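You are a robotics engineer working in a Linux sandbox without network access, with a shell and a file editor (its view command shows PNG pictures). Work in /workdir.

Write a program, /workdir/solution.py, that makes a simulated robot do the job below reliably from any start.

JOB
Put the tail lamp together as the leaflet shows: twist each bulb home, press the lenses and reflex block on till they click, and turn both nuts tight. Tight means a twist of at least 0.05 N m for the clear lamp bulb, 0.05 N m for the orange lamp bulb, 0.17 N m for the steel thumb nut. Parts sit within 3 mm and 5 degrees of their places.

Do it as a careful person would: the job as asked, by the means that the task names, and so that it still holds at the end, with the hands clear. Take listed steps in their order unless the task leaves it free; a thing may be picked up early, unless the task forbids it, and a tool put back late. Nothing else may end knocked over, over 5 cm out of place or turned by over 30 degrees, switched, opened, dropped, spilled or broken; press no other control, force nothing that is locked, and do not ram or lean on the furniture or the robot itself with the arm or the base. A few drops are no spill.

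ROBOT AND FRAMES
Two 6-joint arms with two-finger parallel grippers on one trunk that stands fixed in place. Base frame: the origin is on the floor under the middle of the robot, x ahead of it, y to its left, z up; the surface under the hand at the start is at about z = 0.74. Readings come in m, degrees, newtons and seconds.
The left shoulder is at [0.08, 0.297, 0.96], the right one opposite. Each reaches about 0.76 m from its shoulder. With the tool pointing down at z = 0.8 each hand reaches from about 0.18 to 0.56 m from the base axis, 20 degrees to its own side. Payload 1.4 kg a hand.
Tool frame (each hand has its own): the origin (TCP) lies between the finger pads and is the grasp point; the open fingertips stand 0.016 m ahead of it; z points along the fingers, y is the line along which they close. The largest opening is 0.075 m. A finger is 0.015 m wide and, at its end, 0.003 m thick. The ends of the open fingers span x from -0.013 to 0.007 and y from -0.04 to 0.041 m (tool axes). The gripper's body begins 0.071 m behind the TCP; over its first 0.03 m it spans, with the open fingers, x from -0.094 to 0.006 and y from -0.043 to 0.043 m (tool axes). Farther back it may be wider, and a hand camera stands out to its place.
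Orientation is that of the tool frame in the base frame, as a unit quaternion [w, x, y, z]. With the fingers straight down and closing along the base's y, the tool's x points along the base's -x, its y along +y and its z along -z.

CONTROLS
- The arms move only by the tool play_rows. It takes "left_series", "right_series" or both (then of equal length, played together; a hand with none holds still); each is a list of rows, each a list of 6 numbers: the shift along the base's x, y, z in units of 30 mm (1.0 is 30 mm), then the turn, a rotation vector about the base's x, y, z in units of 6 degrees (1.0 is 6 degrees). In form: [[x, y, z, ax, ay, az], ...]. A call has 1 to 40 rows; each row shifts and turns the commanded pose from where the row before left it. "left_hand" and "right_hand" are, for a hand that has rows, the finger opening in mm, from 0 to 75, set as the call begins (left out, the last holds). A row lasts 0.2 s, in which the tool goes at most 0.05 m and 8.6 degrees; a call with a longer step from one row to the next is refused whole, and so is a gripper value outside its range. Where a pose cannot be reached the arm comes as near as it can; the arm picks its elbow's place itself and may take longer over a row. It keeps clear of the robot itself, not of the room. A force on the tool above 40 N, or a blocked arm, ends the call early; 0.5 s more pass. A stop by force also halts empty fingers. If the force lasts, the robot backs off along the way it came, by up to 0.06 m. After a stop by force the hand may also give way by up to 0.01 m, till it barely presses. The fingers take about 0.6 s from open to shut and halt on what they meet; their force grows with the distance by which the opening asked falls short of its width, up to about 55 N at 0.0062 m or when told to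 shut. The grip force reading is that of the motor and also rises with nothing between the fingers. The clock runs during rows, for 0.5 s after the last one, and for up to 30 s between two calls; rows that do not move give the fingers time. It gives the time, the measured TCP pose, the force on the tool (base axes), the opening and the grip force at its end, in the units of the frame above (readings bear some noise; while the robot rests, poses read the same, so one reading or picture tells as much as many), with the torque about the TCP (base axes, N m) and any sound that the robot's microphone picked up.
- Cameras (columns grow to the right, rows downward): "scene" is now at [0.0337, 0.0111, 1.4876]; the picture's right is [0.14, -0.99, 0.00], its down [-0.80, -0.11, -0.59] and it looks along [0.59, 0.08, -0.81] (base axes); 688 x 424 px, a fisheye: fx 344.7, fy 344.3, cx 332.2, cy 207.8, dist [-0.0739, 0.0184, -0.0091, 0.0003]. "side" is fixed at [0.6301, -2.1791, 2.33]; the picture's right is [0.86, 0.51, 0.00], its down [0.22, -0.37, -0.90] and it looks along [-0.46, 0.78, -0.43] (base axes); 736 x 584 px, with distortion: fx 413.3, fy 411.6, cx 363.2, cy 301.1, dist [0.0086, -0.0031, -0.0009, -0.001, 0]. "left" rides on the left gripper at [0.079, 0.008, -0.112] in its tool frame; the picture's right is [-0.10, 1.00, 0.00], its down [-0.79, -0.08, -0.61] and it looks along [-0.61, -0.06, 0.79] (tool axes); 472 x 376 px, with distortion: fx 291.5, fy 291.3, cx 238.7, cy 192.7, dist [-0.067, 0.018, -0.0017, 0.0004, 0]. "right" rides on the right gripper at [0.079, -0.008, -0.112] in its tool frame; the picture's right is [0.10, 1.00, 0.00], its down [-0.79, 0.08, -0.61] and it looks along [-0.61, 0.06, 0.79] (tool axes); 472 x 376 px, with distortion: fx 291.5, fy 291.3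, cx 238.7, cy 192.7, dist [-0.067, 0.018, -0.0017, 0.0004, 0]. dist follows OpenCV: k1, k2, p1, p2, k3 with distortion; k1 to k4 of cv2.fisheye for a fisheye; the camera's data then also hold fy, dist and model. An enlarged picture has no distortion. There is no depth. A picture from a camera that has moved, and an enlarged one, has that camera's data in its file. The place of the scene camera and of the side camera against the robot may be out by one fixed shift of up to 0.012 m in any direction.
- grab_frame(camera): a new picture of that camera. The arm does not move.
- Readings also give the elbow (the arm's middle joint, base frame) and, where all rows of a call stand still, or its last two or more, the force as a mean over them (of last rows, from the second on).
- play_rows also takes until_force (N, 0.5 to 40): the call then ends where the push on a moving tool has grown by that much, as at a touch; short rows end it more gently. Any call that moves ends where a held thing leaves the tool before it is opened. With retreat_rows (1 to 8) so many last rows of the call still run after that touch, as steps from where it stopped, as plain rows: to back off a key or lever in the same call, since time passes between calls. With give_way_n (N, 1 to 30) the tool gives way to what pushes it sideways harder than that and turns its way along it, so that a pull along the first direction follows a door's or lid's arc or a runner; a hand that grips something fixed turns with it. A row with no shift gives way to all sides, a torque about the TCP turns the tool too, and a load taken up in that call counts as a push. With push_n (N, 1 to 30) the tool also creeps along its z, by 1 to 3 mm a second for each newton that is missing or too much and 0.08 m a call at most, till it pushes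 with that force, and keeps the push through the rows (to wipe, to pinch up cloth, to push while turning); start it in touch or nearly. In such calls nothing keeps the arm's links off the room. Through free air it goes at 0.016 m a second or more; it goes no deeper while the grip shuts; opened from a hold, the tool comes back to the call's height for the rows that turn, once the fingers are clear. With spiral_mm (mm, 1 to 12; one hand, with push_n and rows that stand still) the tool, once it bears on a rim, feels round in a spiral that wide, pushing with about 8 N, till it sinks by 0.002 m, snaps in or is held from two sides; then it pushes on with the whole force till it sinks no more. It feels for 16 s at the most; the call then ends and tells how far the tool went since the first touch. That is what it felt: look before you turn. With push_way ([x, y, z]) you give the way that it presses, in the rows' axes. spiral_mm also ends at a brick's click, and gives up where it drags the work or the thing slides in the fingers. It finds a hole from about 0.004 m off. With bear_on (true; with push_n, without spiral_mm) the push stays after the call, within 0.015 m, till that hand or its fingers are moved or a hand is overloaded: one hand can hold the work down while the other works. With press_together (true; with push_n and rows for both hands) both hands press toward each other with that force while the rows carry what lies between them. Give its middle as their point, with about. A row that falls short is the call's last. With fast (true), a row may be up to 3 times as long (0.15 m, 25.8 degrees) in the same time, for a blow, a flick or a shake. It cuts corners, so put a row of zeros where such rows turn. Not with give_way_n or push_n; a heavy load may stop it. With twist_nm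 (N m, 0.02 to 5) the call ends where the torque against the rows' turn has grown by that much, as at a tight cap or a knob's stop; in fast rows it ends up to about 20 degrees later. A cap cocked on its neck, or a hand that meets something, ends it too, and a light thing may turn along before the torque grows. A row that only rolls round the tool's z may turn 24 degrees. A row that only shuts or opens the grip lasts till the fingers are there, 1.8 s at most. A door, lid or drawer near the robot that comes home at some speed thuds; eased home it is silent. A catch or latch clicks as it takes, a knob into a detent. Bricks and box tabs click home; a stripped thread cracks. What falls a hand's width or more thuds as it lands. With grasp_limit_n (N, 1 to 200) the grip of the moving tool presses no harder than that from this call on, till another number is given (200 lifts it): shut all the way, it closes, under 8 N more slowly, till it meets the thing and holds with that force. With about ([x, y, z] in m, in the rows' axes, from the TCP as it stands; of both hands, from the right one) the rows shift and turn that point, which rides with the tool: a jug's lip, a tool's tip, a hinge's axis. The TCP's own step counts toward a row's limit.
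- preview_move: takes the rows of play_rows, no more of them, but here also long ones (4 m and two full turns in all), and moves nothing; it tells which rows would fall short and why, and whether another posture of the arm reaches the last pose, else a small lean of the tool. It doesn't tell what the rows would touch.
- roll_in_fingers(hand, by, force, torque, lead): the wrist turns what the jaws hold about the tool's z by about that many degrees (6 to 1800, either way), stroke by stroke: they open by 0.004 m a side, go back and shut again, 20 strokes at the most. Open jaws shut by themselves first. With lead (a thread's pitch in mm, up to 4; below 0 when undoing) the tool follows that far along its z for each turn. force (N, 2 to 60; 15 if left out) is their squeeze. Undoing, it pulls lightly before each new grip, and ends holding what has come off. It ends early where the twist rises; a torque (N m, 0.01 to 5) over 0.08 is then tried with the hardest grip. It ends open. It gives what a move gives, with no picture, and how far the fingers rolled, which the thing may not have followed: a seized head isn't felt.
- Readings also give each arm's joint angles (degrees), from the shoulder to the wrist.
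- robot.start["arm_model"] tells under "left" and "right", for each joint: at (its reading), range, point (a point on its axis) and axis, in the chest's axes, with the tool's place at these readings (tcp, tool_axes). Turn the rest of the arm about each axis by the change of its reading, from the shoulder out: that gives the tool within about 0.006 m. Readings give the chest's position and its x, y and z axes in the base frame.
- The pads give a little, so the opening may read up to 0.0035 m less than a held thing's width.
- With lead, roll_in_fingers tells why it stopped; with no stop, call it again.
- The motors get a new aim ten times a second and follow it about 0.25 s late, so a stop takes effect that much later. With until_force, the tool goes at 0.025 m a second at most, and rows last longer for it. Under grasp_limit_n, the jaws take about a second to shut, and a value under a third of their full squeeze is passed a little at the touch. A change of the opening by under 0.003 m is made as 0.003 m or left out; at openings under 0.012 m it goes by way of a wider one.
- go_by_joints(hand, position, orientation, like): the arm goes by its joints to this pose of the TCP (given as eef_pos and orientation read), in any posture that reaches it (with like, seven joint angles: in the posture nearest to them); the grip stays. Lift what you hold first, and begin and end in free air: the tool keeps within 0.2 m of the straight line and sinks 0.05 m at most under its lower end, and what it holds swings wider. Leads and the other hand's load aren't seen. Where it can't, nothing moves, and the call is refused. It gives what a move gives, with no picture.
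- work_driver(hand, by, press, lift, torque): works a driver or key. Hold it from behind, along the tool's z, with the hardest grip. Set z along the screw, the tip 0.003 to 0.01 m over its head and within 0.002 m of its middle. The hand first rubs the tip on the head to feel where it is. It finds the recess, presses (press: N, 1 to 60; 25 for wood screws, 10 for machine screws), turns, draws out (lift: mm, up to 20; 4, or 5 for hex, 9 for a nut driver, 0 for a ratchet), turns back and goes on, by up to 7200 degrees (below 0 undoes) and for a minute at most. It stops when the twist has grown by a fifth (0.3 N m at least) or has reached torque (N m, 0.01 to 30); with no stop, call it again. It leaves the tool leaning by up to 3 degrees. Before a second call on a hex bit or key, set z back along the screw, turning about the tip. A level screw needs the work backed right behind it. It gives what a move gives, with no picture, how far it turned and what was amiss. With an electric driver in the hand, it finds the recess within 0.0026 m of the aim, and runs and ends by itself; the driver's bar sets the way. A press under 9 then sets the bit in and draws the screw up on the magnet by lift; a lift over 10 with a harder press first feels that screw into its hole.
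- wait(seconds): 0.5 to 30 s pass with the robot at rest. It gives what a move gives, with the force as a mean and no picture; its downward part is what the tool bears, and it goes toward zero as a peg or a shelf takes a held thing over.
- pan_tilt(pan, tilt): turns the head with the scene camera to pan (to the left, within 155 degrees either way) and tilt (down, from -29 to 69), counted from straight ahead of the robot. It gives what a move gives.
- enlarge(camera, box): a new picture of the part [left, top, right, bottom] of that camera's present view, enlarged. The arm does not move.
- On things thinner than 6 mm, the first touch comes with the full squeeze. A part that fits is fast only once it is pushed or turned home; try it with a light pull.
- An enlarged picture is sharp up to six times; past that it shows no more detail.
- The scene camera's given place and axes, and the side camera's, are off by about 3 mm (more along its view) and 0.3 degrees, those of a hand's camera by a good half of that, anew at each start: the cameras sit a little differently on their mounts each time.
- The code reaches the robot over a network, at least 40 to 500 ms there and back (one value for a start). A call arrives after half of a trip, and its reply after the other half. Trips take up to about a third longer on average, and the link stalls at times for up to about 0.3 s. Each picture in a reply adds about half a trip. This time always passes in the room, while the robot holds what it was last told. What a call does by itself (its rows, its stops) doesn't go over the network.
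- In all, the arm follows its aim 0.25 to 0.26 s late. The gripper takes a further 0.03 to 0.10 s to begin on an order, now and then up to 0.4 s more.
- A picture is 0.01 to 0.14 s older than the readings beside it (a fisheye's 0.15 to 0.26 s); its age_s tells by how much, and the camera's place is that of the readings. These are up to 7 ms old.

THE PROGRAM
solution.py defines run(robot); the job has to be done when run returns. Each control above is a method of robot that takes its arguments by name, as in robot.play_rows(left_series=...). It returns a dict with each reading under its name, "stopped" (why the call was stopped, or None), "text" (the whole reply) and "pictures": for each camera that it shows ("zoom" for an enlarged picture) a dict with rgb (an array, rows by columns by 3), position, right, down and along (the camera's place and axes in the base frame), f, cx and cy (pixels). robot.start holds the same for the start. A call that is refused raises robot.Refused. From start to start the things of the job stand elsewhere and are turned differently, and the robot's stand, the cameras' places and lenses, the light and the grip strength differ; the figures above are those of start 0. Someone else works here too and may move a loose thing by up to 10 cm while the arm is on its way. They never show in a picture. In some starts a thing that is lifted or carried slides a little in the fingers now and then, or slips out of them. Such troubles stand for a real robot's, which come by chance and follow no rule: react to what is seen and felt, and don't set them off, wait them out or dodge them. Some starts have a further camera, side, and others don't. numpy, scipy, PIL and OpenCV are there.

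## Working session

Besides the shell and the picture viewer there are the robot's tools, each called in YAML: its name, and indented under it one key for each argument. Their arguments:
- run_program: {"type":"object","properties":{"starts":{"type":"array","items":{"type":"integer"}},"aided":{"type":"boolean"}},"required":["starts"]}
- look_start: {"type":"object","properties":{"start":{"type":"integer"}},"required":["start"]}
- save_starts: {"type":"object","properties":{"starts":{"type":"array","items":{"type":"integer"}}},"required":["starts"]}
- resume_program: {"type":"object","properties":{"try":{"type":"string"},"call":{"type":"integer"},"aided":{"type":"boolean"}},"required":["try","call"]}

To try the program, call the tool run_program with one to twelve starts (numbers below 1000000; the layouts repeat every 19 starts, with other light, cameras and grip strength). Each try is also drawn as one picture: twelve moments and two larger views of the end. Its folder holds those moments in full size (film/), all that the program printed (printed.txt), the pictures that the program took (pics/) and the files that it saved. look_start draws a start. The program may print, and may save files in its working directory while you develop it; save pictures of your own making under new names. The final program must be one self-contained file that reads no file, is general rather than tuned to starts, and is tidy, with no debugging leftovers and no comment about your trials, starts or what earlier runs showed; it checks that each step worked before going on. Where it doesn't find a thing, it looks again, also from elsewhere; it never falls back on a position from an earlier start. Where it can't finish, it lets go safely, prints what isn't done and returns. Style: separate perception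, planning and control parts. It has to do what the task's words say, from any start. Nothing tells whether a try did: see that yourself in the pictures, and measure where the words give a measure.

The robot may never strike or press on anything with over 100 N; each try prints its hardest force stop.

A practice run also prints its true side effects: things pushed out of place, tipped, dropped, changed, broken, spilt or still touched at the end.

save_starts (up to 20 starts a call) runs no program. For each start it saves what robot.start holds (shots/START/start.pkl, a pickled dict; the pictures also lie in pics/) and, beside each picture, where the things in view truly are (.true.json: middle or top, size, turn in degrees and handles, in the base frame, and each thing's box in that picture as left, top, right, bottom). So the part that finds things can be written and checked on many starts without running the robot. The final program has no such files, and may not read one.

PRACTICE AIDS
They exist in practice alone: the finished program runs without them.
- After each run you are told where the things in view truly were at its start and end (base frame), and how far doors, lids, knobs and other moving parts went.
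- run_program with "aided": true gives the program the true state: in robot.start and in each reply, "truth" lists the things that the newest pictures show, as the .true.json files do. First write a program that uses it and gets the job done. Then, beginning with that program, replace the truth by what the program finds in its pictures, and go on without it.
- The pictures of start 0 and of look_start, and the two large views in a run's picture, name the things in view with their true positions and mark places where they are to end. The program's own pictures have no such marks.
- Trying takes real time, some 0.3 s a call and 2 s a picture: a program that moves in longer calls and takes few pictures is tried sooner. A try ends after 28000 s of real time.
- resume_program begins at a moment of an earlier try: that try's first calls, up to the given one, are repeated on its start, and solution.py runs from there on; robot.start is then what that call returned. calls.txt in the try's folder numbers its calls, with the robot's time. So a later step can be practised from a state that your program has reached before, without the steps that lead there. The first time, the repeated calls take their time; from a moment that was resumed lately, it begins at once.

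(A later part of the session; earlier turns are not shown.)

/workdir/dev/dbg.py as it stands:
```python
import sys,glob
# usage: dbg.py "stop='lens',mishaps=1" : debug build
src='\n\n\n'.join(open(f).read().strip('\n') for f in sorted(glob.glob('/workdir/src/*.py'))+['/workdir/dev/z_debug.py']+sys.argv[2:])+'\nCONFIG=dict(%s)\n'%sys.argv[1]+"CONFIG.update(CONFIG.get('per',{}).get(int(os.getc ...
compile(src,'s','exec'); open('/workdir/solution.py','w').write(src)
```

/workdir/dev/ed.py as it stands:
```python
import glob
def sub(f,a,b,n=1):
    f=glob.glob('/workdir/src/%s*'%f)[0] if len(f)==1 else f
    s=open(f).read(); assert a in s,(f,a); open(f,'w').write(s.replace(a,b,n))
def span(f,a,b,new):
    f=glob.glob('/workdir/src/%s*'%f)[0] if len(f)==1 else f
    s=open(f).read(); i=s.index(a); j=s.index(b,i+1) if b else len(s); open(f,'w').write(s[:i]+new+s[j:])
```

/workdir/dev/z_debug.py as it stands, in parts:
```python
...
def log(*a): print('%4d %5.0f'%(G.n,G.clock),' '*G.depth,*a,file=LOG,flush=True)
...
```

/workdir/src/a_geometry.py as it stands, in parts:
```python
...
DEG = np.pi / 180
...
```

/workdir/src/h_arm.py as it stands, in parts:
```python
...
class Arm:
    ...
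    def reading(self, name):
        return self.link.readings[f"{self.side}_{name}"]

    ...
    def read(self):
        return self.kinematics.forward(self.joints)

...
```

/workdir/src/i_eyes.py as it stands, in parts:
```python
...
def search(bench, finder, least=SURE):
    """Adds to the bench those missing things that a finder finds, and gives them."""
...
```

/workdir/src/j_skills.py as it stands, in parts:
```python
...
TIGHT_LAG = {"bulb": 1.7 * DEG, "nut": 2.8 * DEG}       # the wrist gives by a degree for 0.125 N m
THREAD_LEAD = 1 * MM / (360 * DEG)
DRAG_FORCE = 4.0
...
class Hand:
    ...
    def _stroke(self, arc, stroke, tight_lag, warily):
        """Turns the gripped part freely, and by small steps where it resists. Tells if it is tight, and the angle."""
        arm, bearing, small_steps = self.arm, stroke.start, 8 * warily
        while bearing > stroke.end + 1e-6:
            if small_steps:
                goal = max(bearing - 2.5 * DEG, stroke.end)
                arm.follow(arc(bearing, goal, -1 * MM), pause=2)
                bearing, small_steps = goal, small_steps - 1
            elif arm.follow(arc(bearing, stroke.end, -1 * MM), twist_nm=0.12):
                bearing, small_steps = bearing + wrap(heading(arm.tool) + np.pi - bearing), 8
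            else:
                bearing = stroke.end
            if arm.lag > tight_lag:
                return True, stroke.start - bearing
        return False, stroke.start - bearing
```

run_program:
  starts: [307,700003,700005,700006,700007,700008,700009,700010,700011,700012,700024,700018]
  aided: true

```text
start 307: the program ran to its end; ended at 2355 s after 1271 calls; force stops 0; side effects: none; picture: runs/059_start307/film.png
truly, at the start (base frame, m): lamp back plate middle [0.589, -0.036, 0.758], turned -91.0 degrees; lamp reflector middle [0.498, 0.299, 0.751], turned 47.0 degrees; lamp reflector middle [0.497, 0.165, 0.751], turned -77.0 degrees; lamp reflector middle [0.648, 0.296, 0.751], turned -92.0 degrees; lamp reflector middle [0.43, 0.055, 0.751], turned -60.0 degrees; lamp rim middle [0.705, -0.023, 0.746], turned -88.0 degrees; clear lamp bulb middle [0.428, -0.274, 0.751], turned 161.0 degrees; orange lamp bulb middle [0.732, -0.259, 0.751], turned 72.0 degrees; clear lamp bulb middle [0.395, -0.132, 0.751], turned -164.0 degrees; clear lamp bulb middle [0.401, -0.05, 0.751], turned 157.0 degrees; red lens middle [0.549, -0.42, 0.769], turned -120.0 degrees; orange lens middle [0.546, -0.321, 0.769], turned -172.0 degrees; clear lens middle [0.431, -0.498, 0.769], turned 44.0 degrees; red lens middle [0.685, -0.35, 0.769], turned -59.0 degrees; red reflex block middle [0.487, -0.158, 0.753], turned -147.0 degrees; steel thumb nut middle [0.568, 0.366, 0.748], turned 123.0 degrees
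truly, at the end (base frame, m): lamp back plate middle [0.546, -0.046, 0.758], turned -99.0 degrees; lamp reflector middle [0.554, 0.001, 0.769], turned -114.0 degrees; lamp reflector middle [0.543, -0.062, 0.769], turned -142.0 degrees; lamp rim middle [0.546, -0.046, 0.758], turned -99.0 degrees; red lens middle [0.534, -0.125, 0.781], turned -9.0 degrees; orange lens middle [0.554, 0.002, 0.781], turned -99.0 degrees; clear lens middle [0.544, -0.061, 0.781], turned 81.0 degrees; red lens middle [0.563, 0.065, 0.781], turned -99.0 degrees; red reflex block middle [0.527, -0.171, 0.765], turned -99.0 degrees; steel thumb nut middle [0.572, 0.12, 0.772], turned 8.0 degrees; steel thumb nut middle [0.521, -0.212, 0.772], turned -70.0 degrees

start 700003: the program ran to its end; ended at 2343 s after 1353 calls; force stops 0; side effects: none; picture: runs/059_start700003/film.png
truly, at the start (base frame, m): lamp back plate middle [0.543, 0.058, 0.758], turned -92.0 degrees; lamp reflector middle [0.423, 0.367, 0.751], turned -100.0 degrees; lamp reflector middle [0.374, 0.24, 0.751], turned -98.0 degrees; lamp reflector middle [0.566, 0.383, 0.751], turned 176.0 degrees; lamp reflector middle [0.668, 0.443, 0.751], turned -16.0 degrees; lamp rim middle [0.677, 0.058, 0.746], turned -97.0 degrees; clear lamp bulb middle [0.679, 0.315, 0.751], turned 139.0 degrees; orange lamp bulb middle [0.454, 0.238, 0.751], turned -90.0 degrees; clear lamp bulb middle [0.43, -0.03, 0.751], turned 146.0 degrees; clear lamp bulb middle [0.368, 0.153, 0.751], turned 162.0 degrees; red lens middle [0.627, -0.278, 0.769], turned -115.0 degrees; orange lens middle [0.46, -0.183, 0.769], turned -96.0 degrees; clear lens middle [0.436, -0.315, 0.769], turned 92.0 degrees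; red lens middle [0.645, -0.407, 0.769], turned 4.0 degrees; red reflex block middle [0.431, -0.105, 0.753], turned 106.0 degrees
truly, at the end (base frame, m): lamp back plate middle [0.543, 0.065, 0.758], turned -98.0 degrees; lamp reflector middle [0.549, 0.113, 0.769], turned -156.0 degrees; lamp reflector middle [0.557, 0.176, 0.769], turned -106.0 degrees; lamp reflector middle [0.541, 0.049, 0.769], turned 119.0 degrees; lamp reflector middle [0.532, -0.014, 0.769], turned -82.0 degrees; lamp rim middle [0.543, 0.065, 0.758], turned -98.0 degrees; clear lamp bulb middle [0.541, 0.05, 0.782], turned 36.0 degrees; orange lamp bulb middle [0.549, 0.113, 0.782], turned 139.0 degrees; red lens middle [0.532, -0.014, 0.781], turned -8.0 degrees; orange lens middle [0.549, 0.113, 0.781], turned -8.0 degrees; clear lens middle [0.541, 0.05, 0.781], turned 82.0 degrees; red lens middle [0.558, 0.176, 0.781], turned 82.0 degrees; red reflex block middle [0.526, -0.06, 0.765], turned 83.0 degrees; steel thumb nut middle [0.52, -0.101, 0.772], turned -64.0 degrees

start 700005: the program ran to its end; ended at 1835 s after 1195 calls; force stops 0; side effects: none; picture: runs/059_start700005/film.png
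truly, at the start (base frame, m): lamp back plate middle [0.519, 0.019, 0.758], turned -95.0 degrees; lamp reflector middle [0.424, 0.372, 0.751], turned -3.0 degrees; lamp reflector middle [0.364, 0.071, 0.751], turned -22.0 degrees; lamp reflector middle [0.54, 0.361, 0.751], turned 33.0 degrees; lamp reflector middle [0.358, 0.194, 0.751], turned 82.0 degrees; lamp rim middle [0.658, 0.008, 0.746], turned -87.0 degrees; clear lamp bulb middle [0.51, 0.25, 0.751], turned -32.0 degrees; orange lamp bulb middle [0.374, -0.319, 0.751], turned -114.0 degrees; clear lamp bulb middle [0.366, -0.242, 0.751], turned -153.0 degrees; clear lamp bulb middle [0.389, -0.078, 0.751], turned 174.0 degrees; red lens middle [0.473, -0.245, 0.769], turned -46.0 degrees; orange lens middle [0.574, -0.231, 0.769], turned 8.0 degrees; clear lens middle [0.492, -0.37, 0.769], turned 70.0 degrees; red lens middle [0.675, -0.319, 0.769], turned -170.0 degrees; red reflex block middle [0.378, -0.456, 0.753], turned -163.0 degrees; steel thumb nut middle [0.691, 0.282, 0.748], turned 176.0 degrees
truly, at the end (base frame, m): lamp back plate middle [0.515, 0.024, 0.758], turned -97.0 degrees; lamp reflector middle [0.522, 0.071, 0.769], turned -51.0 degrees; lamp reflector middle [0.506, -0.056, 0.769], turned -49.0 degrees; lamp reflector middle [0.513, 0.008, 0.769], turned -22.0 degrees; lamp reflector middle [0.529, 0.134, 0.769], turned 85.0 degrees; lamp rim middle [0.516, 0.024, 0.758], turned -97.0 degrees; clear lamp bulb middle [0.529, 0.135, 0.782], turned 21.0 degrees; clear lamp bulb middle [0.513, 0.008, 0.782], turned 92.0 degrees; red lens middle [0.505, -0.056, 0.781], turned -7.0 degrees; orange lens middle [0.521, 0.071, 0.781], turned -97.0 degrees; clear lens middle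 [0.513, 0.008, 0.781], turned 173.0 degrees; red lens middle [0.529, 0.135, 0.781], turned 173.0 degrees; red reflex block middle [0.499, -0.102, 0.765], turned -97.0 degrees; steel thumb nut middle [0.494, -0.143, 0.772], turned 90.0 degrees; steel thumb nut middle [0.536, 0.191, 0.772], turned 122.0 degrees
Mishap: the nut does not show where it should be.

start 700006: the program ran to its end; ended at 2067 s after 1458 calls; force stops 0; side effects: none; picture: runs/059_start700006/film.png
truly, at the start (base frame, m): lamp back plate middle [0.592, -0.05, 0.758], turned -91.0 degrees; lamp reflector middle [0.569, 0.211, 0.751], turned -16.0 degrees; lamp reflector middle [0.427, -0.092, 0.751], turned -161.0 degrees; lamp reflector middle [0.451, 0.338, 0.751], turned 26.0 degrees; lamp reflector middle [0.408, 0.032, 0.751], turned -172.0 degrees; lamp rim middle [0.727, -0.067, 0.746], turned -87.0 degrees; clear lamp bulb middle [0.445, -0.316, 0.751], turned 177.0 degrees; orange lamp bulb middle [0.498, 0.22, 0.751], turned 129.0 degrees; clear lamp bulb middle [0.676, 0.17, 0.751], turned -22.0 degrees; clear lamp bulb middle [0.498, 0.13, 0.751], turned 150.0 degrees; red lens middle [0.577, -0.498, 0.769], turned -38.0 degrees; orange lens middle [0.468, -0.43, 0.769], turned 16.0 degrees; clear lens middle [0.565, -0.316, 0.769], turned -92.0 degrees; red lens middle [0.447, -0.204, 0.769], turned -69.0 degrees; red reflex block middle [0.641, -0.314, 0.753], turned -9.0 degrees; steel thumb nut middle [0.69, 0.23, 0.748], turned -54.0 degrees
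truly, at the end (base frame, m): lamp back plate middle [0.55, -0.054, 0.758], turned -109.0 degrees; lamp reflector middle [0.586, 0.051, 0.769], turned -24.0 degrees; lamp reflector middle [0.544, -0.069, 0.769], turned 157.0 degrees; lamp rim middle [0.55, -0.054, 0.758], turned -109.0 degrees; clear lamp bulb middle [0.544, -0.069, 0.782], turned 69.0 degrees; clear lamp bulb middle [0.523, -0.13, 0.782], turned 61.0 degrees; red lens middle [0.587, 0.052, 0.781], turned 71.0 degrees; orange lens middle [0.565, -0.009, 0.781], turned 71.0 degrees; clear lens middle [0.544, -0.069, 0.781], turned -19.0 degrees; red lens middle [0.523, -0.13, 0.781], turned -19.0 degrees; red reflex block middle [0.508, -0.174, 0.765], turned 70.0 degrees; steel thumb nut middle [0.605, 0.105, 0.772], turned -148.0 degrees; steel thumb nut middle [0.494, -0.213, 0.772], turned 36.0 degrees

start 700007: the program ran to its end; ended at 2210 s after 1322 calls; force stops 0; side effects: none; picture: runs/059_start700007/film.png
truly, at the start (base frame, m): lamp back plate middle [0.597, -0.007, 0.758], turned -87.0 degrees; lamp reflector middle [0.514, 0.426, 0.751], turned -18.0 degrees; lamp reflector middle [0.723, 0.332, 0.751], turned -135.0 degrees; lamp reflector middle [0.626, 0.425, 0.751], turned 154.0 degrees; lamp reflector middle [0.567, 0.311, 0.751], turned 59.0 degrees; lamp rim middle [0.7, 0.0, 0.746], turned -90.0 degrees; clear lamp bulb middle [0.428, 0.066, 0.751], turned -160.0 degrees; orange lamp bulb middle [0.459, -0.046, 0.751], turned -122.0 degrees; clear lamp bulb middle [0.44, 0.187, 0.751], turned -65.0 degrees; clear lamp bulb middle [0.444, 0.354, 0.751], turned -34.0 degrees; red lens middle [0.52, -0.311, 0.769], turned 68.0 degrees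; orange lens middle [0.488, -0.217, 0.769], turned 122.0 degrees; clear lens middle [0.462, -0.4, 0.769], turned 107.0 degrees; red lens middle [0.638, -0.252, 0.769], turned 38.0 degrees; red reflex block middle [0.489, -0.108, 0.753], turned -52.0 degrees; steel thumb nut middle [0.492, 0.192, 0.748], turned -74.0 degrees
truly, at the end (base frame, m): lamp back plate middle [0.552, -0.015, 0.758], turned -98.0 degrees; lamp reflector middle [0.569, 0.095, 0.769], turned -66.0 degrees; lamp reflector middle [0.541, -0.094, 0.769], turned 167.0 degrees; lamp reflector middle [0.55, -0.031, 0.769], turned 97.0 degrees; lamp rim middle [0.552, -0.016, 0.758], turned -99.0 degrees; clear lamp bulb middle [0.541, -0.094, 0.782], turned -152.0 degrees; clear lamp bulb middle [0.569, 0.096, 0.782], turned -2.0 degrees; clear lamp bulb middle [0.55, -0.031, 0.782], turned 134.0 degrees; red lens middle [0.541, -0.094, 0.781], turned 172.0 degrees; orange lens middle [0.559, 0.032, 0.781], turned 172.0 degrees; clear lens middle [0.55, -0.031, 0.781], turned 82.0 degrees; red lens middle [0.569, 0.096, 0.781], turned 81.0 degrees; red reflex block middle [0.534, -0.141, 0.765], turned -99.0 degrees; steel thumb nut middle [0.528, -0.181, 0.772], turned -142.0 degrees; steel thumb nut middle [0.577, 0.151, 0.772], turned -164.0 degrees

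start 700008: the program ran to its end; ended at 3107 s after 1617 calls; force stops 0; side effects: none; picture: runs/059_start700008/film.png
truly, at the start (base frame, m): lamp back plate middle [0.58, -0.018, 0.758], turned -46.0 degrees; lamp reflector middle [0.351, 0.162, 0.751], turned 50.0 degrees; lamp reflector middle [0.186, 0.153, 0.751], turned 133.0 degrees; lamp reflector middle [0.295, 0.253, 0.751], turned -20.0 degrees; lamp reflector middle [0.351, -0.04, 0.751], turned 31.0 degrees; lamp rim middle [0.618, 0.085, 0.746], turned -46.0 degrees; clear lamp bulb middle [0.561, -0.29, 0.75], turned -75.0 degrees; orange lamp bulb middle [0.291, 0.086, 0.751], turned -146.0 degrees; clear lamp bulb middle [0.413, -0.074, 0.751], turned 127.0 degrees; clear lamp bulb middle [0.305, 0.018, 0.751], turned 163.0 degrees; red lens middle [0.791, -0.149, 0.769], turned 13.0 degrees; orange lens middle [0.63, -0.239, 0.769], turned 152.0 degrees; clear lens middle [0.538, -0.185, 0.769], turned 152.0 degrees; red lens middle [0.743, -0.278, 0.769], turned -120.0 degrees; red reflex block middle [0.72, -0.383, 0.753], turned 46.0 degrees; steel thumb nut middle [0.434, 0.263, 0.748], turned -34.0 degrees
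truly, at the end (base frame, m): lamp back plate middle [0.41, 0.134, 0.758], turned -57.0 degrees; lamp reflector middle [0.348, 0.228, 0.769], turned 62.0 degrees; lamp reflector middle [0.383, 0.175, 0.769], turned -37.0 degrees; lamp reflector middle [0.418, 0.12, 0.769], turned 54.0 degrees; lamp rim middle [0.41, 0.134, 0.758], turned -57.0 degrees; clear lamp bulb middle [0.348, 0.228, 0.782], turned -4.0 degrees; orange lamp bulb middle [0.383, 0.174, 0.782], turned 159.0 degrees; clear lamp bulb middle [0.418, 0.121, 0.782], turned -127.0 degrees; clear lamp bulb middle [0.454, 0.067, 0.782], turned -145.0 degrees; red lens middle [0.454, 0.067, 0.781], turned 124.0 degrees; orange lens middle [0.383, 0.174, 0.781], turned -147.0 degrees; clear lens middle [0.418, 0.121, 0.781], turned -146.0 degrees; red lens middle [0.348, 0.228, 0.781], turned -57.0 degrees; red reflex block middle [0.479, 0.028, 0.765], turned -57.0 degrees; steel thumb nut middle [0.317, 0.275, 0.772], turned 44.0 degrees; steel thumb nut middle [0.502, -0.006, 0.772], turned -68.0 degrees
Mishap: the fingers do not get to the reflector.
Mishap: the plate is out of the right hand's reach.
Mishap: the plate is out of the right hand's reach.
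Mishap: the block cannot be brought to its place with this grip.
Mishap: the block cannot be brought to its place with this grip.
Mishap: something is in the left hand's way.

start 700009: the program ran to its end; ended at 1950 s after 1088 calls; force stops 0; side effects: none; picture: runs/059_start700009/film.png
truly, at the start (base frame, m): lamp back plate middle [0.445, -0.256, 0.758], turned -89.0 degrees; lamp reflector middle [0.456, 0.119, 0.751], turned -81.0 degrees; lamp reflector middle [0.272, 0.04, 0.751], turned 76.0 degrees; lamp reflector middle [0.475, 0.013, 0.751], turned 90.0 degrees; lamp reflector middle [0.562, 0.048, 0.751], turned 171.0 degrees; lamp rim middle [0.558, -0.282, 0.746], turned -86.0 degrees; clear lamp bulb middle [0.383, -0.023, 0.751], turned -99.0 degrees; orange lamp bulb middle [0.342, -0.393, 0.751], turned -170.0 degrees; clear lamp bulb middle [0.544, -0.056, 0.751], turned -14.0 degrees; clear lamp bulb middle [0.291, -0.142, 0.751], turned -161.0 degrees; red lens middle [0.346, -0.465, 0.769], turned 5.0 degrees; orange lens middle [0.677, -0.422, 0.769], turned 105.0 degrees; clear lens middle [0.366, -0.613, 0.769], turned 38.0 degrees; red lens middle [0.265, -0.359, 0.769], turned 6.0 degrees; red reflex block middle [0.526, -0.579, 0.753], turned -31.0 degrees; steel thumb nut middle [0.353, 0.169, 0.748], turned -12.0 degrees
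truly, at the end (base frame, m): lamp back plate middle [0.441, -0.253, 0.758], turned -93.0 degrees; lamp reflector middle [0.437, -0.333, 0.769], turned 176.0 degrees; lamp reflector middle [0.44, -0.269, 0.769], turned 14.0 degrees; lamp reflector middle [0.444, -0.206, 0.769], turned 86.0 degrees; lamp reflector middle [0.447, -0.141, 0.769], turned 147.0 degrees; lamp rim middle [0.442, -0.253, 0.758], turned -93.0 degrees; clear lamp bulb middle [0.437, -0.333, 0.782], turned -177.0 degrees; red lens middle [0.448, -0.141, 0.781], turned 86.0 degrees; orange lens middle [0.444, -0.205, 0.781], turned 177.0 degrees; clear lens middle [0.44, -0.269, 0.781], turned 177.0 degrees; red lens middle [0.437, -0.333, 0.781], turned -93.0 degrees; red reflex block middle [0.434, -0.38, 0.765], turned 86.0 degrees; steel thumb nut middle [0.451, -0.085, 0.772], turned -100.0 degrees; steel thumb nut middle [0.432, -0.421, 0.772], turned 159.0 degrees

start 700010: the program ran to its end; ended at 1955 s after 1258 calls; force stops 0; side effects: none; picture: runs/059_start700010/film.png
truly, at the start (base frame, m): lamp back plate middle [0.55, -0.005, 0.758], turned -91.0 degrees; lamp reflector middle [0.381, 0.228, 0.751], turned 30.0 degrees; lamp reflector middle [0.371, 0.139, 0.751], turned 147.0 degrees; lamp reflector middle [0.474, 0.335, 0.751], turned -138.0 degrees; lamp reflector middle [0.7, 0.269, 0.751], turned 46.0 degrees; lamp rim middle [0.659, -0.01, 0.746], turned -88.0 degrees; clear lamp bulb middle [0.389, -0.179, 0.751], turned -168.0 degrees; orange lamp bulb middle [0.441, -0.068, 0.751], turned -67.0 degrees; clear lamp bulb middle [0.395, 0.309, 0.751], turned 127.0 degrees; clear lamp bulb middle [0.361, 0.398, 0.751], turned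 -163.0 degrees; red lens middle [0.573, -0.432, 0.769], turned -85.0 degrees; orange lens middle [0.418, -0.365, 0.769], turned -120.0 degrees; clear lens middle [0.623, -0.336, 0.769], turned -139.0 degrees; red lens middle [0.516, -0.279, 0.769], turned -93.0 degrees; red reflex block middle [0.528, -0.349, 0.753], turned -83.0 degrees; steel thumb nut middle [0.517, 0.222, 0.748], turned -53.0 degrees
truly, at the end (base frame, m): lamp back plate middle [0.544, 0.004, 0.758], turned -97.0 degrees; lamp reflector middle [0.557, 0.115, 0.769], turned 15.0 degrees; lamp reflector middle [0.535, -0.076, 0.769], turned 102.0 degrees; lamp reflector middle [0.55, 0.051, 0.769], turned 175.0 degrees; lamp reflector middle [0.542, -0.012, 0.769], turned -10.0 degrees; lamp rim middle [0.544, 0.004, 0.758], turned -97.0 degrees; orange lamp bulb middle [0.55, 0.052, 0.782], turned -83.0 degrees; clear lamp bulb middle [0.558, 0.115, 0.782], turned 7.0 degrees; clear lamp bulb middle [0.542, -0.012, 0.782], turned 50.0 degrees; red lens middle [0.558, 0.115, 0.781], turned 173.0 degrees; orange lens middle [0.55, 0.052, 0.781], turned -7.0 degrees; clear lens middle [0.542, -0.012, 0.781], turned -97.0 degrees; red lens middle [0.535, -0.075, 0.781], turned -7.0 degrees; red reflex block middle [0.529, -0.122, 0.765], turned 83.0 degrees; steel thumb nut middle [0.524, -0.163, 0.772], turned -139.0 degrees; steel thumb nut middle [0.564, 0.171, 0.772], turned -40.0 degrees

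start 700011: the program ran to its end; ended at 2165 s after 1207 calls; force stops 0; side effects: none; picture: runs/059_start700011/film.png
truly, at the start (base frame, m): lamp back plate middle [0.475, -0.249, 0.758], turned -95.0 degrees; lamp reflector middle [0.332, -0.087, 0.751], turned 95.0 degrees; lamp reflector middle [0.502, 0.115, 0.751], turned 164.0 degrees; lamp reflector middle [0.657, 0.173, 0.751], turned 51.0 degrees; lamp reflector middle [0.545, 0.221, 0.751], turned -128.0 degrees; lamp rim middle [0.602, -0.264, 0.746], turned -86.0 degrees; clear lamp bulb middle [0.328, 0.051, 0.751], turned -164.0 degrees; orange lamp bulb middle [0.325, -0.247, 0.751], turned 114.0 degrees; clear lamp bulb middle [0.691, 0.058, 0.751], turned 117.0 degrees; clear lamp bulb middle [0.435, 0.01, 0.751], turned 119.0 degrees; red lens middle [0.565, -0.545, 0.769], turned 139.0 degrees; orange lens middle [0.342, -0.344, 0.769], turned 177.0 degrees; clear lens middle [0.379, -0.635, 0.769], turned -170.0 degrees; red lens middle [0.352, -0.506, 0.769], turned 40.0 degrees; red reflex block middle [0.456, -0.556, 0.753], turned -123.0 degrees; steel thumb nut middle [0.378, 0.117, 0.748], turned -75.0 degrees
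truly, at the end (base frame, m): lamp back plate middle [0.472, -0.246, 0.758], turned -95.0 degrees; lamp reflector middle [0.476, -0.198, 0.769], turned 128.0 degrees; lamp reflector middle [0.47, -0.262, 0.769], turned 24.0 degrees; lamp rim middle [0.472, -0.246, 0.758], turned -95.0 degrees; red lens middle [0.464, -0.326, 0.781], turned -96.0 degrees; orange lens middle [0.476, -0.198, 0.781], turned -96.0 degrees; clear lens middle [0.47, -0.262, 0.781], turned -5.0 degrees; red lens middle [0.482, -0.135, 0.781], turned 174.0 degrees; red reflex block middle [0.459, -0.373, 0.765], turned -96.0 degrees; steel thumb nut middle [0.456, -0.413, 0.772], turned -166.0 degrees; steel thumb nut middle [0.488, -0.079, 0.772], turned 152.0 degrees

start 700012: the program ran to its end; ended at 1813 s after 1231 calls; force stops 0; side effects: none; picture: runs/059_start700012/film.png
truly, at the start (base frame, m): lamp back plate middle [0.535, -0.1, 0.758], turned -90.0 degrees; lamp reflector middle [0.572, 0.282, 0.751], turned -117.0 degrees; lamp reflector middle [0.653, 0.154, 0.751], turned -167.0 degrees; lamp reflector middle [0.48, 0.165, 0.751], turned 12.0 degrees; lamp reflector middle [0.41, 0.326, 0.751], turned -94.0 degrees; lamp rim middle [0.646, -0.106, 0.746], turned -88.0 degrees; clear lamp bulb middle [0.472, 0.253, 0.751], turned 122.0 degrees; orange lamp bulb middle [0.58, -0.375, 0.751], turned -91.0 degrees; clear lamp bulb middle [0.407, -0.182, 0.751], turned -97.0 degrees; clear lamp bulb middle [0.472, -0.037, 0.751], turned -42.0 degrees; red lens middle [0.489, -0.433, 0.769], turned -174.0 degrees; orange lens middle [0.434, -0.314, 0.769], turned 52.0 degrees; clear lens middle [0.388, -0.412, 0.769], turned -140.0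 degrees; red lens middle [0.458, -0.582, 0.769], turned -4.0 degrees; red reflex block middle [0.685, -0.375, 0.753], turned 146.0 degrees; steel thumb nut middle [0.411, 0.087, 0.748], turned 172.0 degrees
truly, at the end (base frame, m): lamp back plate middle [0.525, -0.092, 0.758], turned -94.0 degrees; lamp reflector middle [0.524, -0.108, 0.769], turned -171.0 degrees; lamp reflector middle [0.532, 0.019, 0.769], turned -2.0 degrees; lamp reflector middle [0.528, -0.045, 0.769], turned -148.0 degrees; lamp rim middle [0.525, -0.092, 0.758], turned -94.0 degrees; clear lamp bulb middle [0.523, -0.108, 0.782], turned 40.0 degrees; red lens middle [0.519, -0.172, 0.781], turned -94.0 degrees; orange lens middle [0.528, -0.044, 0.781], turned 176.0 degrees; clear lens middle [0.523, -0.108, 0.781], turned -4.0 degrees; red lens middle [0.532, 0.019, 0.781], turned 86.0 degrees; red reflex block middle [0.516, -0.219, 0.765], turned -94.0 degrees; steel thumb nut middle [0.536, 0.075, 0.772], turned 19.0 degrees; steel thumb nut middle [0.513, -0.26, 0.772], turned 111.0 degrees

start 700024: the program ran to its end; ended at 1935 s after 1219 calls; force stops 0; side effects: none; picture: runs/059_start700024/film.png
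truly, at the start (base frame, m): lamp back plate middle [0.519, 0.019, 0.758], turned -95.0 degrees; lamp reflector middle [0.424, 0.372, 0.751], turned -3.0 degrees; lamp reflector middle [0.364, 0.071, 0.751], turned -22.0 degrees; lamp reflector middle [0.54, 0.361, 0.751], turned 33.0 degrees; lamp reflector middle [0.358, 0.194, 0.751], turned 82.0 degrees; lamp rim middle [0.658, 0.008, 0.746], turned -87.0 degrees; clear lamp bulb middle [0.51, 0.25, 0.751], turned -32.0 degrees; orange lamp bulb middle [0.374, -0.319, 0.751], turned -114.0 degrees; clear lamp bulb middle [0.366, -0.242, 0.751], turned -153.0 degrees; clear lamp bulb middle [0.389, -0.078, 0.751], turned 174.0 degrees; red lens middle [0.473, -0.245, 0.769], turned -46.0 degrees; orange lens middle [0.574, -0.231, 0.769], turned 8.0 degrees; clear lens middle [0.492, -0.369, 0.769], turned 70.0 degrees; red lens middle [0.675, -0.319, 0.769], turned -170.0 degrees; red reflex block middle [0.378, -0.456, 0.753], turned -163.0 degrees; steel thumb nut middle [0.691, 0.282, 0.748], turned 176.0 degrees
truly, at the end (base frame, m): lamp back plate middle [0.512, 0.025, 0.758], turned -98.0 degrees; lamp reflector middle [0.519, 0.072, 0.769], turned -62.0 degrees; lamp reflector middle [0.501, -0.055, 0.769], turned -49.0 degrees; lamp reflector middle [0.509, 0.008, 0.769], turned -27.0 degrees; lamp reflector middle [0.528, 0.135, 0.769], turned 84.0 degrees; lamp rim middle [0.512, 0.025, 0.758], turned -99.0 degrees; clear lamp bulb middle [0.528, 0.136, 0.782], turned 34.0 degrees; clear lamp bulb middle [0.51, 0.009, 0.782], turned 91.0 degrees; red lens middle [0.5, -0.054, 0.781], turned -9.0 degrees; orange lens middle [0.519, 0.072, 0.781], turned -98.0 degrees; clear lens middle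 [0.51, 0.009, 0.781], turned 82.0 degrees; red lens middle [0.528, 0.136, 0.781], turned -9.0 degrees; red reflex block middle [0.493, -0.101, 0.765], turned -99.0 degrees; steel thumb nut middle [0.487, -0.141, 0.772], turned 101.0 degrees

start 700018: the program ran to its end; ended at 2284 s after 1240 calls; force stops 0; side effects: none; picture: runs/059_start700018/film.png
truly, at the start (base frame, m): lamp back plate middle [0.532, -0.021, 0.758], turned -90.0 degrees; lamp reflector middle [0.373, 0.093, 0.751], turned -57.0 degrees; lamp reflector middle [0.419, 0.292, 0.751], turned 114.0 degrees; lamp reflector middle [0.672, 0.253, 0.751], turned 114.0 degrees; lamp reflector middle [0.687, 0.399, 0.751], turned 96.0 degrees; lamp rim middle [0.638, 0.011, 0.746], turned -93.0 degrees; clear lamp bulb middle [0.451, -0.212, 0.751], turned 155.0 degrees; orange lamp bulb middle [0.371, -0.205, 0.751], turned -162.0 degrees; clear lamp bulb middle [0.376, 0.198, 0.751], turned -174.0 degrees; clear lamp bulb middle [0.503, 0.285, 0.751], turned -98.0 degrees; red lens middle [0.604, -0.344, 0.769], turned -19.0 degrees; orange lens middle [0.456, -0.29, 0.769], turned -86.0 degrees; clear lens middle [0.446, -0.416, 0.769], turned 56.0 degrees; red lens middle [0.659, -0.254, 0.769], turned 102.0 degrees; red reflex block middle [0.402, -0.092, 0.753], turned 118.0 degrees; steel thumb nut middle [0.538, 0.224, 0.748], turned -67.0 degrees
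truly, at the end (base frame, m): lamp back plate middle [0.525, -0.02, 0.758], turned -91.0 degrees; lamp reflector middle [0.523, -0.099, 0.769], turned -87.0 degrees; lamp reflector middle [0.528, 0.092, 0.769], turned 93.0 degrees; lamp reflector middle [0.524, -0.036, 0.769], turned 35.0 degrees; lamp rim middle [0.525, -0.02, 0.758], turned -91.0 degrees; clear lamp bulb middle [0.524, -0.036, 0.782], turned 27.0 degrees; red lens middle [0.523, -0.099, 0.781], turned 89.0 degrees; orange lens middle [0.526, 0.028, 0.781], turned -91.0 degrees; clear lens middle [0.524, -0.036, 0.781], turned 89.0 degrees; red lens middle [0.527, 0.092, 0.781], turned -91.0 degrees; red reflex block middle [0.522, -0.146, 0.765], turned 89.0 degrees; steel thumb nut middle [0.521, -0.187, 0.772], turned -165.0 degrees; steel thumb nut middle [0.528, 0.148, 0.772], turned -137.0 degrees
Mishap: the right nut does not sit as it should.
```

```bash
cd /workdir; cp -r src old/src_059; dev/brief 059 | cut -c1-700; grep -E "MISHAP|FORGET|TWIST|DRAG|PICK" runs/059_start700008/log.txt | cut -c1-150; grep -B14 -A8 "MISHAP" runs/059_start700018/log.txt | cut -c1-190
```

```text
== 059_start307 END 1271 t=2355 undone 0 real 2789 cpu 132
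== 059_start700003 END 1353 t=2343 undone 0 real 2971 cpu 182
== 059_start700005 618 Llen 25>25 m. m.s..s.!p |1027 Lnut 40>40 F:nut **1030 the nut does not show where it should be** END 1195 t=1835 undone 0 real 2447 cpu 136
== 059_start700006 260 Lbul 40>-40 m. tw~T F:len |759 Rrim 50>50 m.s..s. END 1458 t=2067 undone 0 real 2778 cpu 134
== 059_start700007 END 1322 t=2210 undone 0 real 2798 cpu 135
== 059_start700008 93 Lref 0>0 m.s..s..s.. |277 Lref -30>-30 **292 the fingers do not get to the reflector** |882 Rblo 35>35 **898 the plate is out of the right hand's reach** |911 Rblo 35>35 **927 the plate is out of the right hand's reach** |940 Rblo 35>35 **951 the block cannot be brought to its place with this grip** F:blo |976 Rblo 35>35 **987 the block cannot be brought to its place with this grip** |1131 Lnut -5>-5 m. tw~26 **1390 something is in the left hand's way** F:nut tw~~~T END 1617 t=3106 undone 0 real 3496 cpu 227
== 059_start700009 END 1088 t=1949 undone 0 real 2532 cpu 173
== 059_start700010 END 1258 t=1954 undone 0 real 2571 cpu 128
== 059_start700011 344 drag F:bul |365 drag F:bul |384 drag F:bul |405 drag F:bul END 1207 t=2165 undone 0 real 2788 cpu 170
== 059_start700012 890 Lnut 35>35 m.s..s.. tw~27T END 1231 t=1813 undone 0 real 2479 cpu 157
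== 059_start700018 170 Rbul 0>0t F:len |347 Lbul -35>45 m.s. twT(395 ["right hand out of reach, approached as) |1019 Rnut 15>15 m. tw~T **1073 the right nut does not sit as it should** tw~8T END 1240 t=2284 undone 0 real 2959 cpu 129
== 059_start700024 END 1219 t=1935 undone 0 real 2531 cpu 134
  31    75   PICK left grey reflector [310.  253.3 751.3] lean 0 > 0 [320. 380.] cost 3.0 q [-10.8  23.3 132.6  24.1  -0.1  -0.8]
  52   118   PICK left grey reflector [365.7 162.7 751.3] lean 0 > 0 [280. 140.] cost 3.0 q [-26.1  35.4 110.4  34.3  -0.    4. ]
  73   164   PICK right grey plate [594.2 -18.9 758.5] lean 35 > 35 [438.6 136.7] cost 4.4 q [27.  59.1 67.4 18.4  1.3 -1.6]
  93   209   PICK left grey reflector [279.7 140.9 751.3] lean 0 > 0 STOP reflector cost 4.6 q [-39.   25.5 127.8  26.8  -0.1   0.6]
 188   362   PICK left grey reflector [321.  376.7 751.3] lean 0 > 0 TURN reflector cost 4.6 q [ 18.6  25.  129.1  26.3  -0.2  -1.8]
 238   439   PICK left grey reflector [365.2 -39.6 751.3] lean 5 > 5 BACK reflector cost 4.7 q [-50.4  54.8  74.3  46.5  -0.3  -1.5]
 277   501   PICK left grey reflector [199.4 153.2 751.3] lean -30 > -30 TAIL reflector cost 5.8 q [-43.5  41.7 117.   51.1  -7.1 -12. ]
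 292   529   MISHAP the fingers do not get to the reflector
 299   541   PICK left grey reflector [199.3 153.4 751.3] lean -30 > -30 TAIL reflector cost 5.8 q [-24.5  33.4 133.2  36.1 -20.8 -40.8]
 351   635   PICK left orange bulb [305.5  86.4 751.3] lean 40 > -40 TURN bulb cost 6.4 q [-32.4  18.2 152.1 -20.2 -27.9  38.6]
 382   689   TWIST left TURN bulb lean 10 32..-76
 399   725   PICK right clear bulb [425.1 -74.8 751.3] lean 40 > -40 BACK bulb cost 6.9 q [ 22.4  33.8 121.5   2.   34.  -53.1]
 434   802   TWIST left BACK bulb lean 10 28..-80
 451   838   PICK right clear bulb [319.5  18.7 751.3] lean 40 > -40 TAIL bulb cost 7.2 q [ 41.6  36.  115.9  14.   38.1 -68. ]
 490   916   TWIST left TAIL bulb lean 15 24..-84
 507   954   PICK right clear bulb [ 573.5 -291.2  751.3] lean 30 > 30 [280.   36.4] cost 10.4 q [ -2.7  52.5  81.1  31.1  25.7 -57.5]
 531  1008   PICK left clear bulb [284.1  57.3 751.3] lean 40 > -40 STOP bulb cost 6.4 q [-38.7  19.8 149.4 -17.8 -29.1  41.1]
 567  1067   TWIST left STOP bulb lean 10 40..-68
 584  1100   PICK right clear lens [ 551.4 -185.9  768.9] lean 30 > 30 BACK lens cost 5.7 q [ 18.3  44.2  91.2  23.6 -20.9  43. ]
 641  1200   PICK right orange lens [ 644.1 -241.   768.9] lean 30 > 30 [360.  60.] cost 9.0 q [  9.   61.   60.5  34.5 -17.2  33.3]
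 661  1247   PICK left orange lens [363.2  57.4 768.9] lean 10 > 10 TURN lens cost 4.8 q [-41.4  34.2 106.4  30.   -1.    4.2]
 706  1320   PICK right red lens [ 755.3 -280.3  768.9] lean 60 > 60 [360.  60.] cost 12.3 q [  8.4  73.3  53.4   1.  -32.4  22. ]
 732  1395   PICK left red lens [365.4  57.  768.9] lean 10 > 10 STOP lens cost 4.8 q [-41.3  34.4 105.9  30.2  -0.8   3.6]
 790  1492   PICK right red lens [ 803.9 -150.8  768.9] lean 65 > 65 [320. 140.] cost 16.4 q [ 11.5  75.7  50.5 -10.    0.6   0. ]
 810  1563   PICK left red lens [328.3 134.4 768.9] lean 10 > 10 TAIL lens cost 4.9 q [-36.8  21.2 127.1  28.5  -9.5  68.6]
 859  1641   PICK right red block [ 729.1 -383.7  753. ] lean 50 > 50 [ 560. -180.] cost 15.4 q [ -2.   73.5  49.8  14.8 -28.4  32.2]
 882  1703   PICK right red block [ 565.1 -186.2  753. ] lean 35 > 35 reflex block cost 8.0 q [ 18.7  47.9  92.3  16.9 -25.4  43.8]
 898  1734   MISHAP the plate is out of the right hand's reach
 911  1759   PICK right red block [563.4 -65.  753. ] lean 35 > 35 reflex block cost 10.1 q [25.4 50.4 88.8  7.4  3.1 -3.5]
 927  1790   MISHAP the plate is out of the right hand's reach
 940  1816   PICK right red block [564.1 -62.8 753. ] lean 35 > 35 reflex block cost 12.5 q [25.6 51.  86.8  8.8  2.9 -3.1]
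 951  1840   MISHAP the block cannot be brought to its place with this grip
 963  1862   FORGET red block [562.5 -62.6 753. ]
 976  1894   PICK right red block [562.6 -62.7 753. ] lean 35 > 35 reflex block cost 14.4 q [25.8 50.8 87.5  8.4  2.6 -2.8]
 987  1915   MISHAP the block cannot be brought to its place with this grip
1001  1938   PICK right red block [560.3 -60.8 753. ] lean 25 > 25 [280. 100.] cost 14.4 q [26.3 57.6 70.5 28.5  2.3 -3.7]
1021  1985   PICK left red block [283.9  94.8 753. ] lean 15 > 15 reflex block cost 10.7 q [-45.8  20.3 134.1  15.1 -10.6  42.8]
1068  2065   PICK left grey rim [632.5  83.9 745.8] lean 10 > 10 [600.  60.] cost 9.4 q [-11.9  51.6  81.8  41.7   8.4 -55.8]
1093  2110   PICK right grey rim [602.5  60.8 745.8] lean 35 > 35 lamp rim cost 6.0 q [20.6 66.1 59.8 20.9 -2.9  4.7]
1131  2172   PICK left grey nut [448.4 262.5 748. ] lean -5 > -5 left nut cost 4.9 q [-6.6 49.4 88.2 47.9  0.3  2.3]
1163  2220   TWIST left left nut lean 35 -20..-96
1390  2622   MISHAP something is in the left hand's way
1403  2632    FORGET grey nut [534.9 353.2 748. ]
1403  2632   TWIST left left nut lean 35 -36..-96
1451  2723   PICK left grey nut [527.9 351.4 748. ] lean 20 > 20 right nut cost 5.2 q [ 6.2 43.2 98.1 19.2  1.6 -4.2]
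1480  2774   TWIST right right nut lean 30 100..-32
1051  1895    locate r plate x1 sup 0.92/0.91 n343 [-0.7  0.6 -0.7] [-0.   0.1 -0. ] slide [-0.   0.5  0.   0.1]  
1053  1897    locate r plate x1 sup 0.89/0.88 n284 [0.1 0.7 0.6] [-0.2 -0.1  0.1] slide [ 0.2  0.1  0.  -0.2]  
1055  1899    locate r plate x1 sup 0.87/0.87 n285 [-0.6  1.3  0.4] [-0.2  0.   0.1] slide [ 0.2 -0.1  0.  -0.1]  
1055  1899    close_in -> [-1.2  0.3 19.5] [-0.3  0.2  0.6]
1057  1902    locate r plate x1 sup 0.87/0.87 n242 [ 0.3 -1.4  0.5] [-0.2 -0.1 -0.1] slide [-0.2  0.3  0.   0.2]  
1057  1902    close_in -> [ 0.  -0.1  1.5] [-0.4  0.1 -0. ]
1060  1916    stroke (False, 200) lag 2.7 op 19.5 [0.02, 0.02, 0.06]
1063  1924    locate r plate x1 sup 0.89/0.89 n260 [0.9 1.7 0.1] [-0.1  0.1  0. ] slide [-0.1 -0.4  0.  -0.1]  
1065  1926    locate r plate x1 sup 0.82/0.82 n262 [-0.7 -2.1  0.1] [-0.1 -0.1 -0.1] slide [0.  0.5 0.  0.2]  
1067  1928    locate r plate x1 sup 0.86/0.86 n252 [-0.   2.2 -0.1] [0.  0.1 0.1] slide [ 0.1 -0.4  0.  -0.1]  
1067  1928    close_in -> [2.3 0.4 3. ] [0.1 0.3 0.2]
1070  1942    stroke (True, 200) lag 2.8 op 20.8 [0.14, -0.04, 0.02]
1072  1946   CHECK_SEATED right right nut
1073  1946    locate r nut x1 sup 0.92/0.74 n77 [ 0.6  0.9 -1.5] [ 0.1 -0.4  0.1] slide [ 0.2 -0.1  3.5  0. ] T[168.   -0.1  37. ] tilt 0 est[168.2   0.4  35.1] 
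1073  1946   MISHAP the right nut does not sit as it should
1078  1957   take_stock calls 2 missing [] head [  32.1   -2.2 1474.7] real 2322 cpu 122
1078  1957   TWIST right right nut lean 10 112..-88
1080  1967    locate r plate x1 sup 0.82/0.79 n308 [0.1 0.1 0.6] [0.1 0.1 0.1] slide [ 0.1  0.5  0.  -0.4]  
1082  1970    locate r plate x2 sup 0.76/0.75 n283 [-0.8  0.5 -0. ] [-0.2  0.3  0.1] slide [ 0.3  0.1  0.  -0.1]  
1084  1972    locate r plate x2 sup 0.76/0.76 n281 [ 0.5  1.3 -0.6] [ 0.1  0.2 -0.1] slide [-0.1 -0.1  0.   0.1]  
1084  1972    close_in -> [-0.5  0.8 18.7] [-0.2  0.6  0.1]
1086  1974    locate r plate x5 sup 0.74/0.74 n240 [0.2 0.1 1.7] [-1.5  1.  -0. ] slide [-0.1  0.   0.   0.2]  
1088  1976    locate r plate x5 sup 0.75/0.75 n256 [-0.8  0.2 -0.3] [-0.1  0.1  0.2] slide [ 0.2 -0.   0.  -0. ]  
```

```bash
cd /workdir && grep "TWIST" runs/059_start700018/log.txt | tail -3; cat > /tmp/d.py <<'EOF'
import re,glob,numpy as np
np.set_printoptions(precision=2,suppress=True,linewidth=200)
T={'bulb':[],'nut':[]};F={'bulb':[],'nut':[]}
for f in sorted(glob.glob('runs/04[6-9]_*/log.txt')+glob.glob('runs/05*/log.txt')):
    for l in open(f):
        m=re.search(r'TWIST \w+ \w+ (\w+) lean (\d+) (-?\d+)\.\.(-?\d+)',l)
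        if m: kind=m.group(1); lean=int(m.group(2)); span=int(m.group(3))-int(m.group(4))
        m=re.search(r'stroke \((\w+), (\d+)\) lag (\S+) op (\S+) \[(.*)\]',l)
        if m:
            t=[float(x) for x in m.group(5).split(',')]
            (T if m.group(1)=='True' else F)[kind].append((t[2],float(m.group(3)),int(m.group(2)),span,lean,f.split('/')[1],l[:4]))
for k in T:
    a=np.array([x[:5] for x in T[k]]); b=np.array([x[:5] for x in F[k]])
    print(k,len(a),'tight torque pct',np.percentile(a[:,0],[0,1,5,25,50,95,100]),'loose',len(b),np.percentile(b[:,0],[0,5,50,95,99,100]),'loose lag',np.percentile(b[:,1],[0,5,50,95,99,100]))
    for x in sorted(T[k])[:7]: print('  low',x)
    for x in T[k]:
        if x[2]>=x[3]-1: print('  at end',x)
    for x in sorted(F[k],key=lambda x:-x[1])[:8]: print('  loose',x)
    if k=='bulb': print('angles',np.percentile(a[:,2],[0,1,5,50,95,100]))
EOF
python /tmp/d.py
```

```text
 754  1336   TWIST left left nut lean 40 -16..-108
1049  1889   TWIST right right nut lean 10 112..-88
1078  1957   TWIST right right nut lean 10 112..-88
bulb 347 tight torque pct [0.22 0.24 0.31 0.39 0.44 0.59 0.67] loose 1 [0.05 0.05 0.05 0.05 0.05 0.05] loose lag [0. 0. 0. 0. 0. 0.]
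  low (0.22, 1.8, 77, 108, 35, '059_start700018', ' 242')
  low (0.24, 1.8, 78, 108, 20, '057_start600005', ' 246')
  low (0.24, 2.0, 79, 92, 45, '050_start269', ' 305')
  low (0.24, 2.1, 78, 104, 40, '056_start600009', ' 294')
  low (0.25, 1.9, 80, 108, 30, '047_start177', ' 319')
  low (0.28, 1.8, 77, 108, 15, '048_start223', ' 382')
  low (0.28, 2.0, 85, 108, 40, '048_start230', ' 332')
  loose (0.05, 0.0, 108, 108, 40, '059_start700006', ' 306')
angles [72.  74.  76.  78.  90.7 97. ]
nut 170 tight torque pct [0.02 0.17 0.27 0.31 0.35 0.46 0.72] loose 3444 [-0.14 -0.03  0.03  0.1   0.24  0.51] loose lag [-2.  -1.  -0.2  0.8  1.6  2.7]
  low (0.02, 2.8, 200, 200, 10, '059_start700018', '1070')
  low (0.12, 2.9, 11, 76, 40, '048_start229', '1085')
  low (0.19, 2.9, 20, 68, 40, '047_start176', '1185')
  low (0.23, 3.0, 7, 72, 45, '050_start275', '1150')
  low (0.24, 3.0, 23, 76, 45, '056_start600007', '1086')
  low (0.25, 2.8, 182, 200, 10, '056_start600009', ' 863')
  low (0.25, 2.9, 161, 200, 10, '046_start174', '1377')
  at end (0.38, 3.0, 199, 200, 10, '048_start231', '1436')
  at end (0.02, 2.8, 200, 200, 10, '059_start700018', '1070')
  loose (0.37, 2.7, 64, 64, 35, '056_start300020', '1421')
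  loose (0.32, 2.7, 148, 148, 25, '057_start238', '1607')
  loose (0.3, 2.7, 200, 200, 10, '059_start700012', ' 869')
  loose (0.06, 2.7, 200, 200, 10, '059_start700018', '1060')
  loose (0.45, 2.5, 80, 80, 40, '046_start169', '1033')
  loose (0.32, 2.4, 56, 56, 40, '046_start179', '1275')
  loose (0.19, 2.4, 200, 200, 10, '048_start229', '1241')
  loose (0.26, 2.4, 64, 64, 40, '049_start257', '1280')
```

```bash
cd /workdir && cat > /tmp/e.py <<'EOF'
exec(open('/workdir/dev/ed.py').read())
sub('j','''            if arm.lag > tight_lag:
                return True, stroke.start - bearing
''','''            if arm.lag > tight_lag:     # late in a stroke, and with no torque, the wrist may just be at its limit
                angle = stroke.start - bearing
                return arm.reading("wrist_torque")[2] > TIGHT_TORQUE or angle < 20 * DEG, angle
''')
sub('j','''THREAD_LEAD =''','''TIGHT_TORQUE = 0.2
THREAD_LEAD =''')
EOF
python /tmp/e.py && python dev/dbg.py "mishaps=14,real=14000"; W=160 dev/lg 048:229 1060 1090 'stroke|CHECK|locate . nut'; W=160 dev/lg 059:700006 285 335 'stroke|CHECK|locate . bulb|TWIST'; W=170 dev/lg 059:700008 888 899 '.'; grep -n "LEVELS" -A8 src/f_bench.py | head -30
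```

```text
1072 stroke (False, 76) lag 2.0 op 20.5 [0.06, 0.08, 0.27]
1085 stroke (True, 11) lag 2.9 op 19.8 [0.26, -0.07, 0.12]
1087 CHECK_SEATED left left nut
1088 locate l nut x1 sup 0.85/0.82 n62 [-0.5 -1. -0.9] [-0. -0.1 -0.1] slide [0.1 0.1 0.1 0.] T far 
294 CHECK_SEATED left STOP bulb
295 locate l bulb x1 sup 0.94/0.92 n64 [-0.3 -0.2 -0.1] [-0.2 0. -0.1] slide [0.3 0. -1.5 -0.] T[-112.4 -0.8 44.] tilt 0 est[-111.9 0.4 42.4] 
295 TWIST left STOP bulb lean 40 28..-80
306 stroke (False, 108) lag 0.0 op 23.7 [0.05, 0.03, 0.05]
318 stroke (True, 82) lag 2.0 op 23.8 [0.32, 0.06, 0.46]
320 CHECK_SEATED left STOP bulb
321 locate l bulb x5 sup 0.70/0.86 n70 [-0.1 -0.1 -0.8] [-0.1 0.1 0.1] slide [-0. 0.2 0.4 0.] T[-111.4 -0.2 42.] tilt 0 est[-112.6 0.1 42.2] 
334 locate l bulb x1 sup 0.92/0.92 n82 [0.4 0.8 0.8] [-0. -0.1 0.1] slide [0.2 -0.2 0. 0.3] 
888 locate r block x1 sup 0.99/0.98 n106 [-0.2 1.3 -0.1] [0.1 0.1 -0.] slide [-0.5 0.3 0. 0.] 
890 locate r block x1 sup 0.94/0.98 n104 [0. 1.8 -0.7] [0.1 0.1 0.] slide [0.1 -0.2 0. -0.] 
892 locate r block x1 sup 0.98/0.98 n107 [-0.1 -0.4 0.3] [0. -0. -0.] slide [-0.2 0.3 0. -0.] 
892 close_in -> [0.4 -1.2 0.7] [-0.1 0.3 -0.1]
895 inspect block x1 sup 0.96 [0.4 0.4 -0.6] [-0. 0. 0.1] op 57.4 T[347.4 -41.6 33.] tilt 0 est[344.8 -42.9 34.2] 
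895 INSERT right reflex block
897 locate r plate x1 sup 0.81/0.88 n233 [-4.7 7.4 -0.7] [0.3 0.1 1.] slide [1.7 2.7 0. 0.2] 
898 inspect block x1 sup 0.96 [0.1 -0. -0.1] [-0. -0.6 0.1] op 57.4 T[117.7 -10.4 90.] tilt 1 est[121.5 -11.1 90.1] 
898 close_in -> [-11. 6.1 77.1] [0.9 0.9 0.6]
898 MISHAP the plate is out of the right hand's reach
899 PUT_DOWN right
20:LEVELS = {"reflector": Levels.of(56, [SOCKET_TOP + 1.5], REFLECTOR_FOOT + 0.8, REFLECTOR_FOOT, REFLECTOR_FOOT),
21-          "bulb": Levels.of(56, [SOCKET_TOP], BULB_FOOT + 0.7, BULB_FOOT, BULB_FOOT - 2),
22-          "lens": Levels.of(80, [REFLECTOR_FOOT + 23, BOSS_TOP + 0.5], PLATE_TOP + 1.2, PLATE_TOP + 1.5, PLATE_TOP),
23-          "block": Levels.of(80, [BOSS_TOP + 0.5], PLATE_TOP + 1.2, PLATE_TOP + 1.5, PLATE_TOP),
24-          "rim": Levels.of(105, [PLATE_TOP + 58], PLATE_TOP + 29, PLATE_TOP, PLATE_TOP),
25-          "nut": Levels.of(60, [STUD_TOP + 0.3], STUD_TOP - 6, STUD_TOP - 6, PLATE_TOP + RIM_TOP + 0.5)}
26-
27-
28-@dataclass(eq=False)
--
46:        return [Seat(f"{name} {kind}", kind, colour, x * MM, LEVELS[kind]) for name, x, colour in places]
47-
48-    def bays(*colours):
49-        return [place for place in zip(("STOP", "TURN", "BACK", "TAIL"), BAYS, colours) if place[2]]
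50-
51-    return [seats("reflector", bays(*["grey"] * 4)),
52-            seats("bulb", bays(None, "orange", None, None)),
53-            seats("bulb", bays("clear", None, "clear", "clear")),
54-            seats("lens", bays(None, "orange", "clear", None)),     # inner ones first, for the fingers' sake
```

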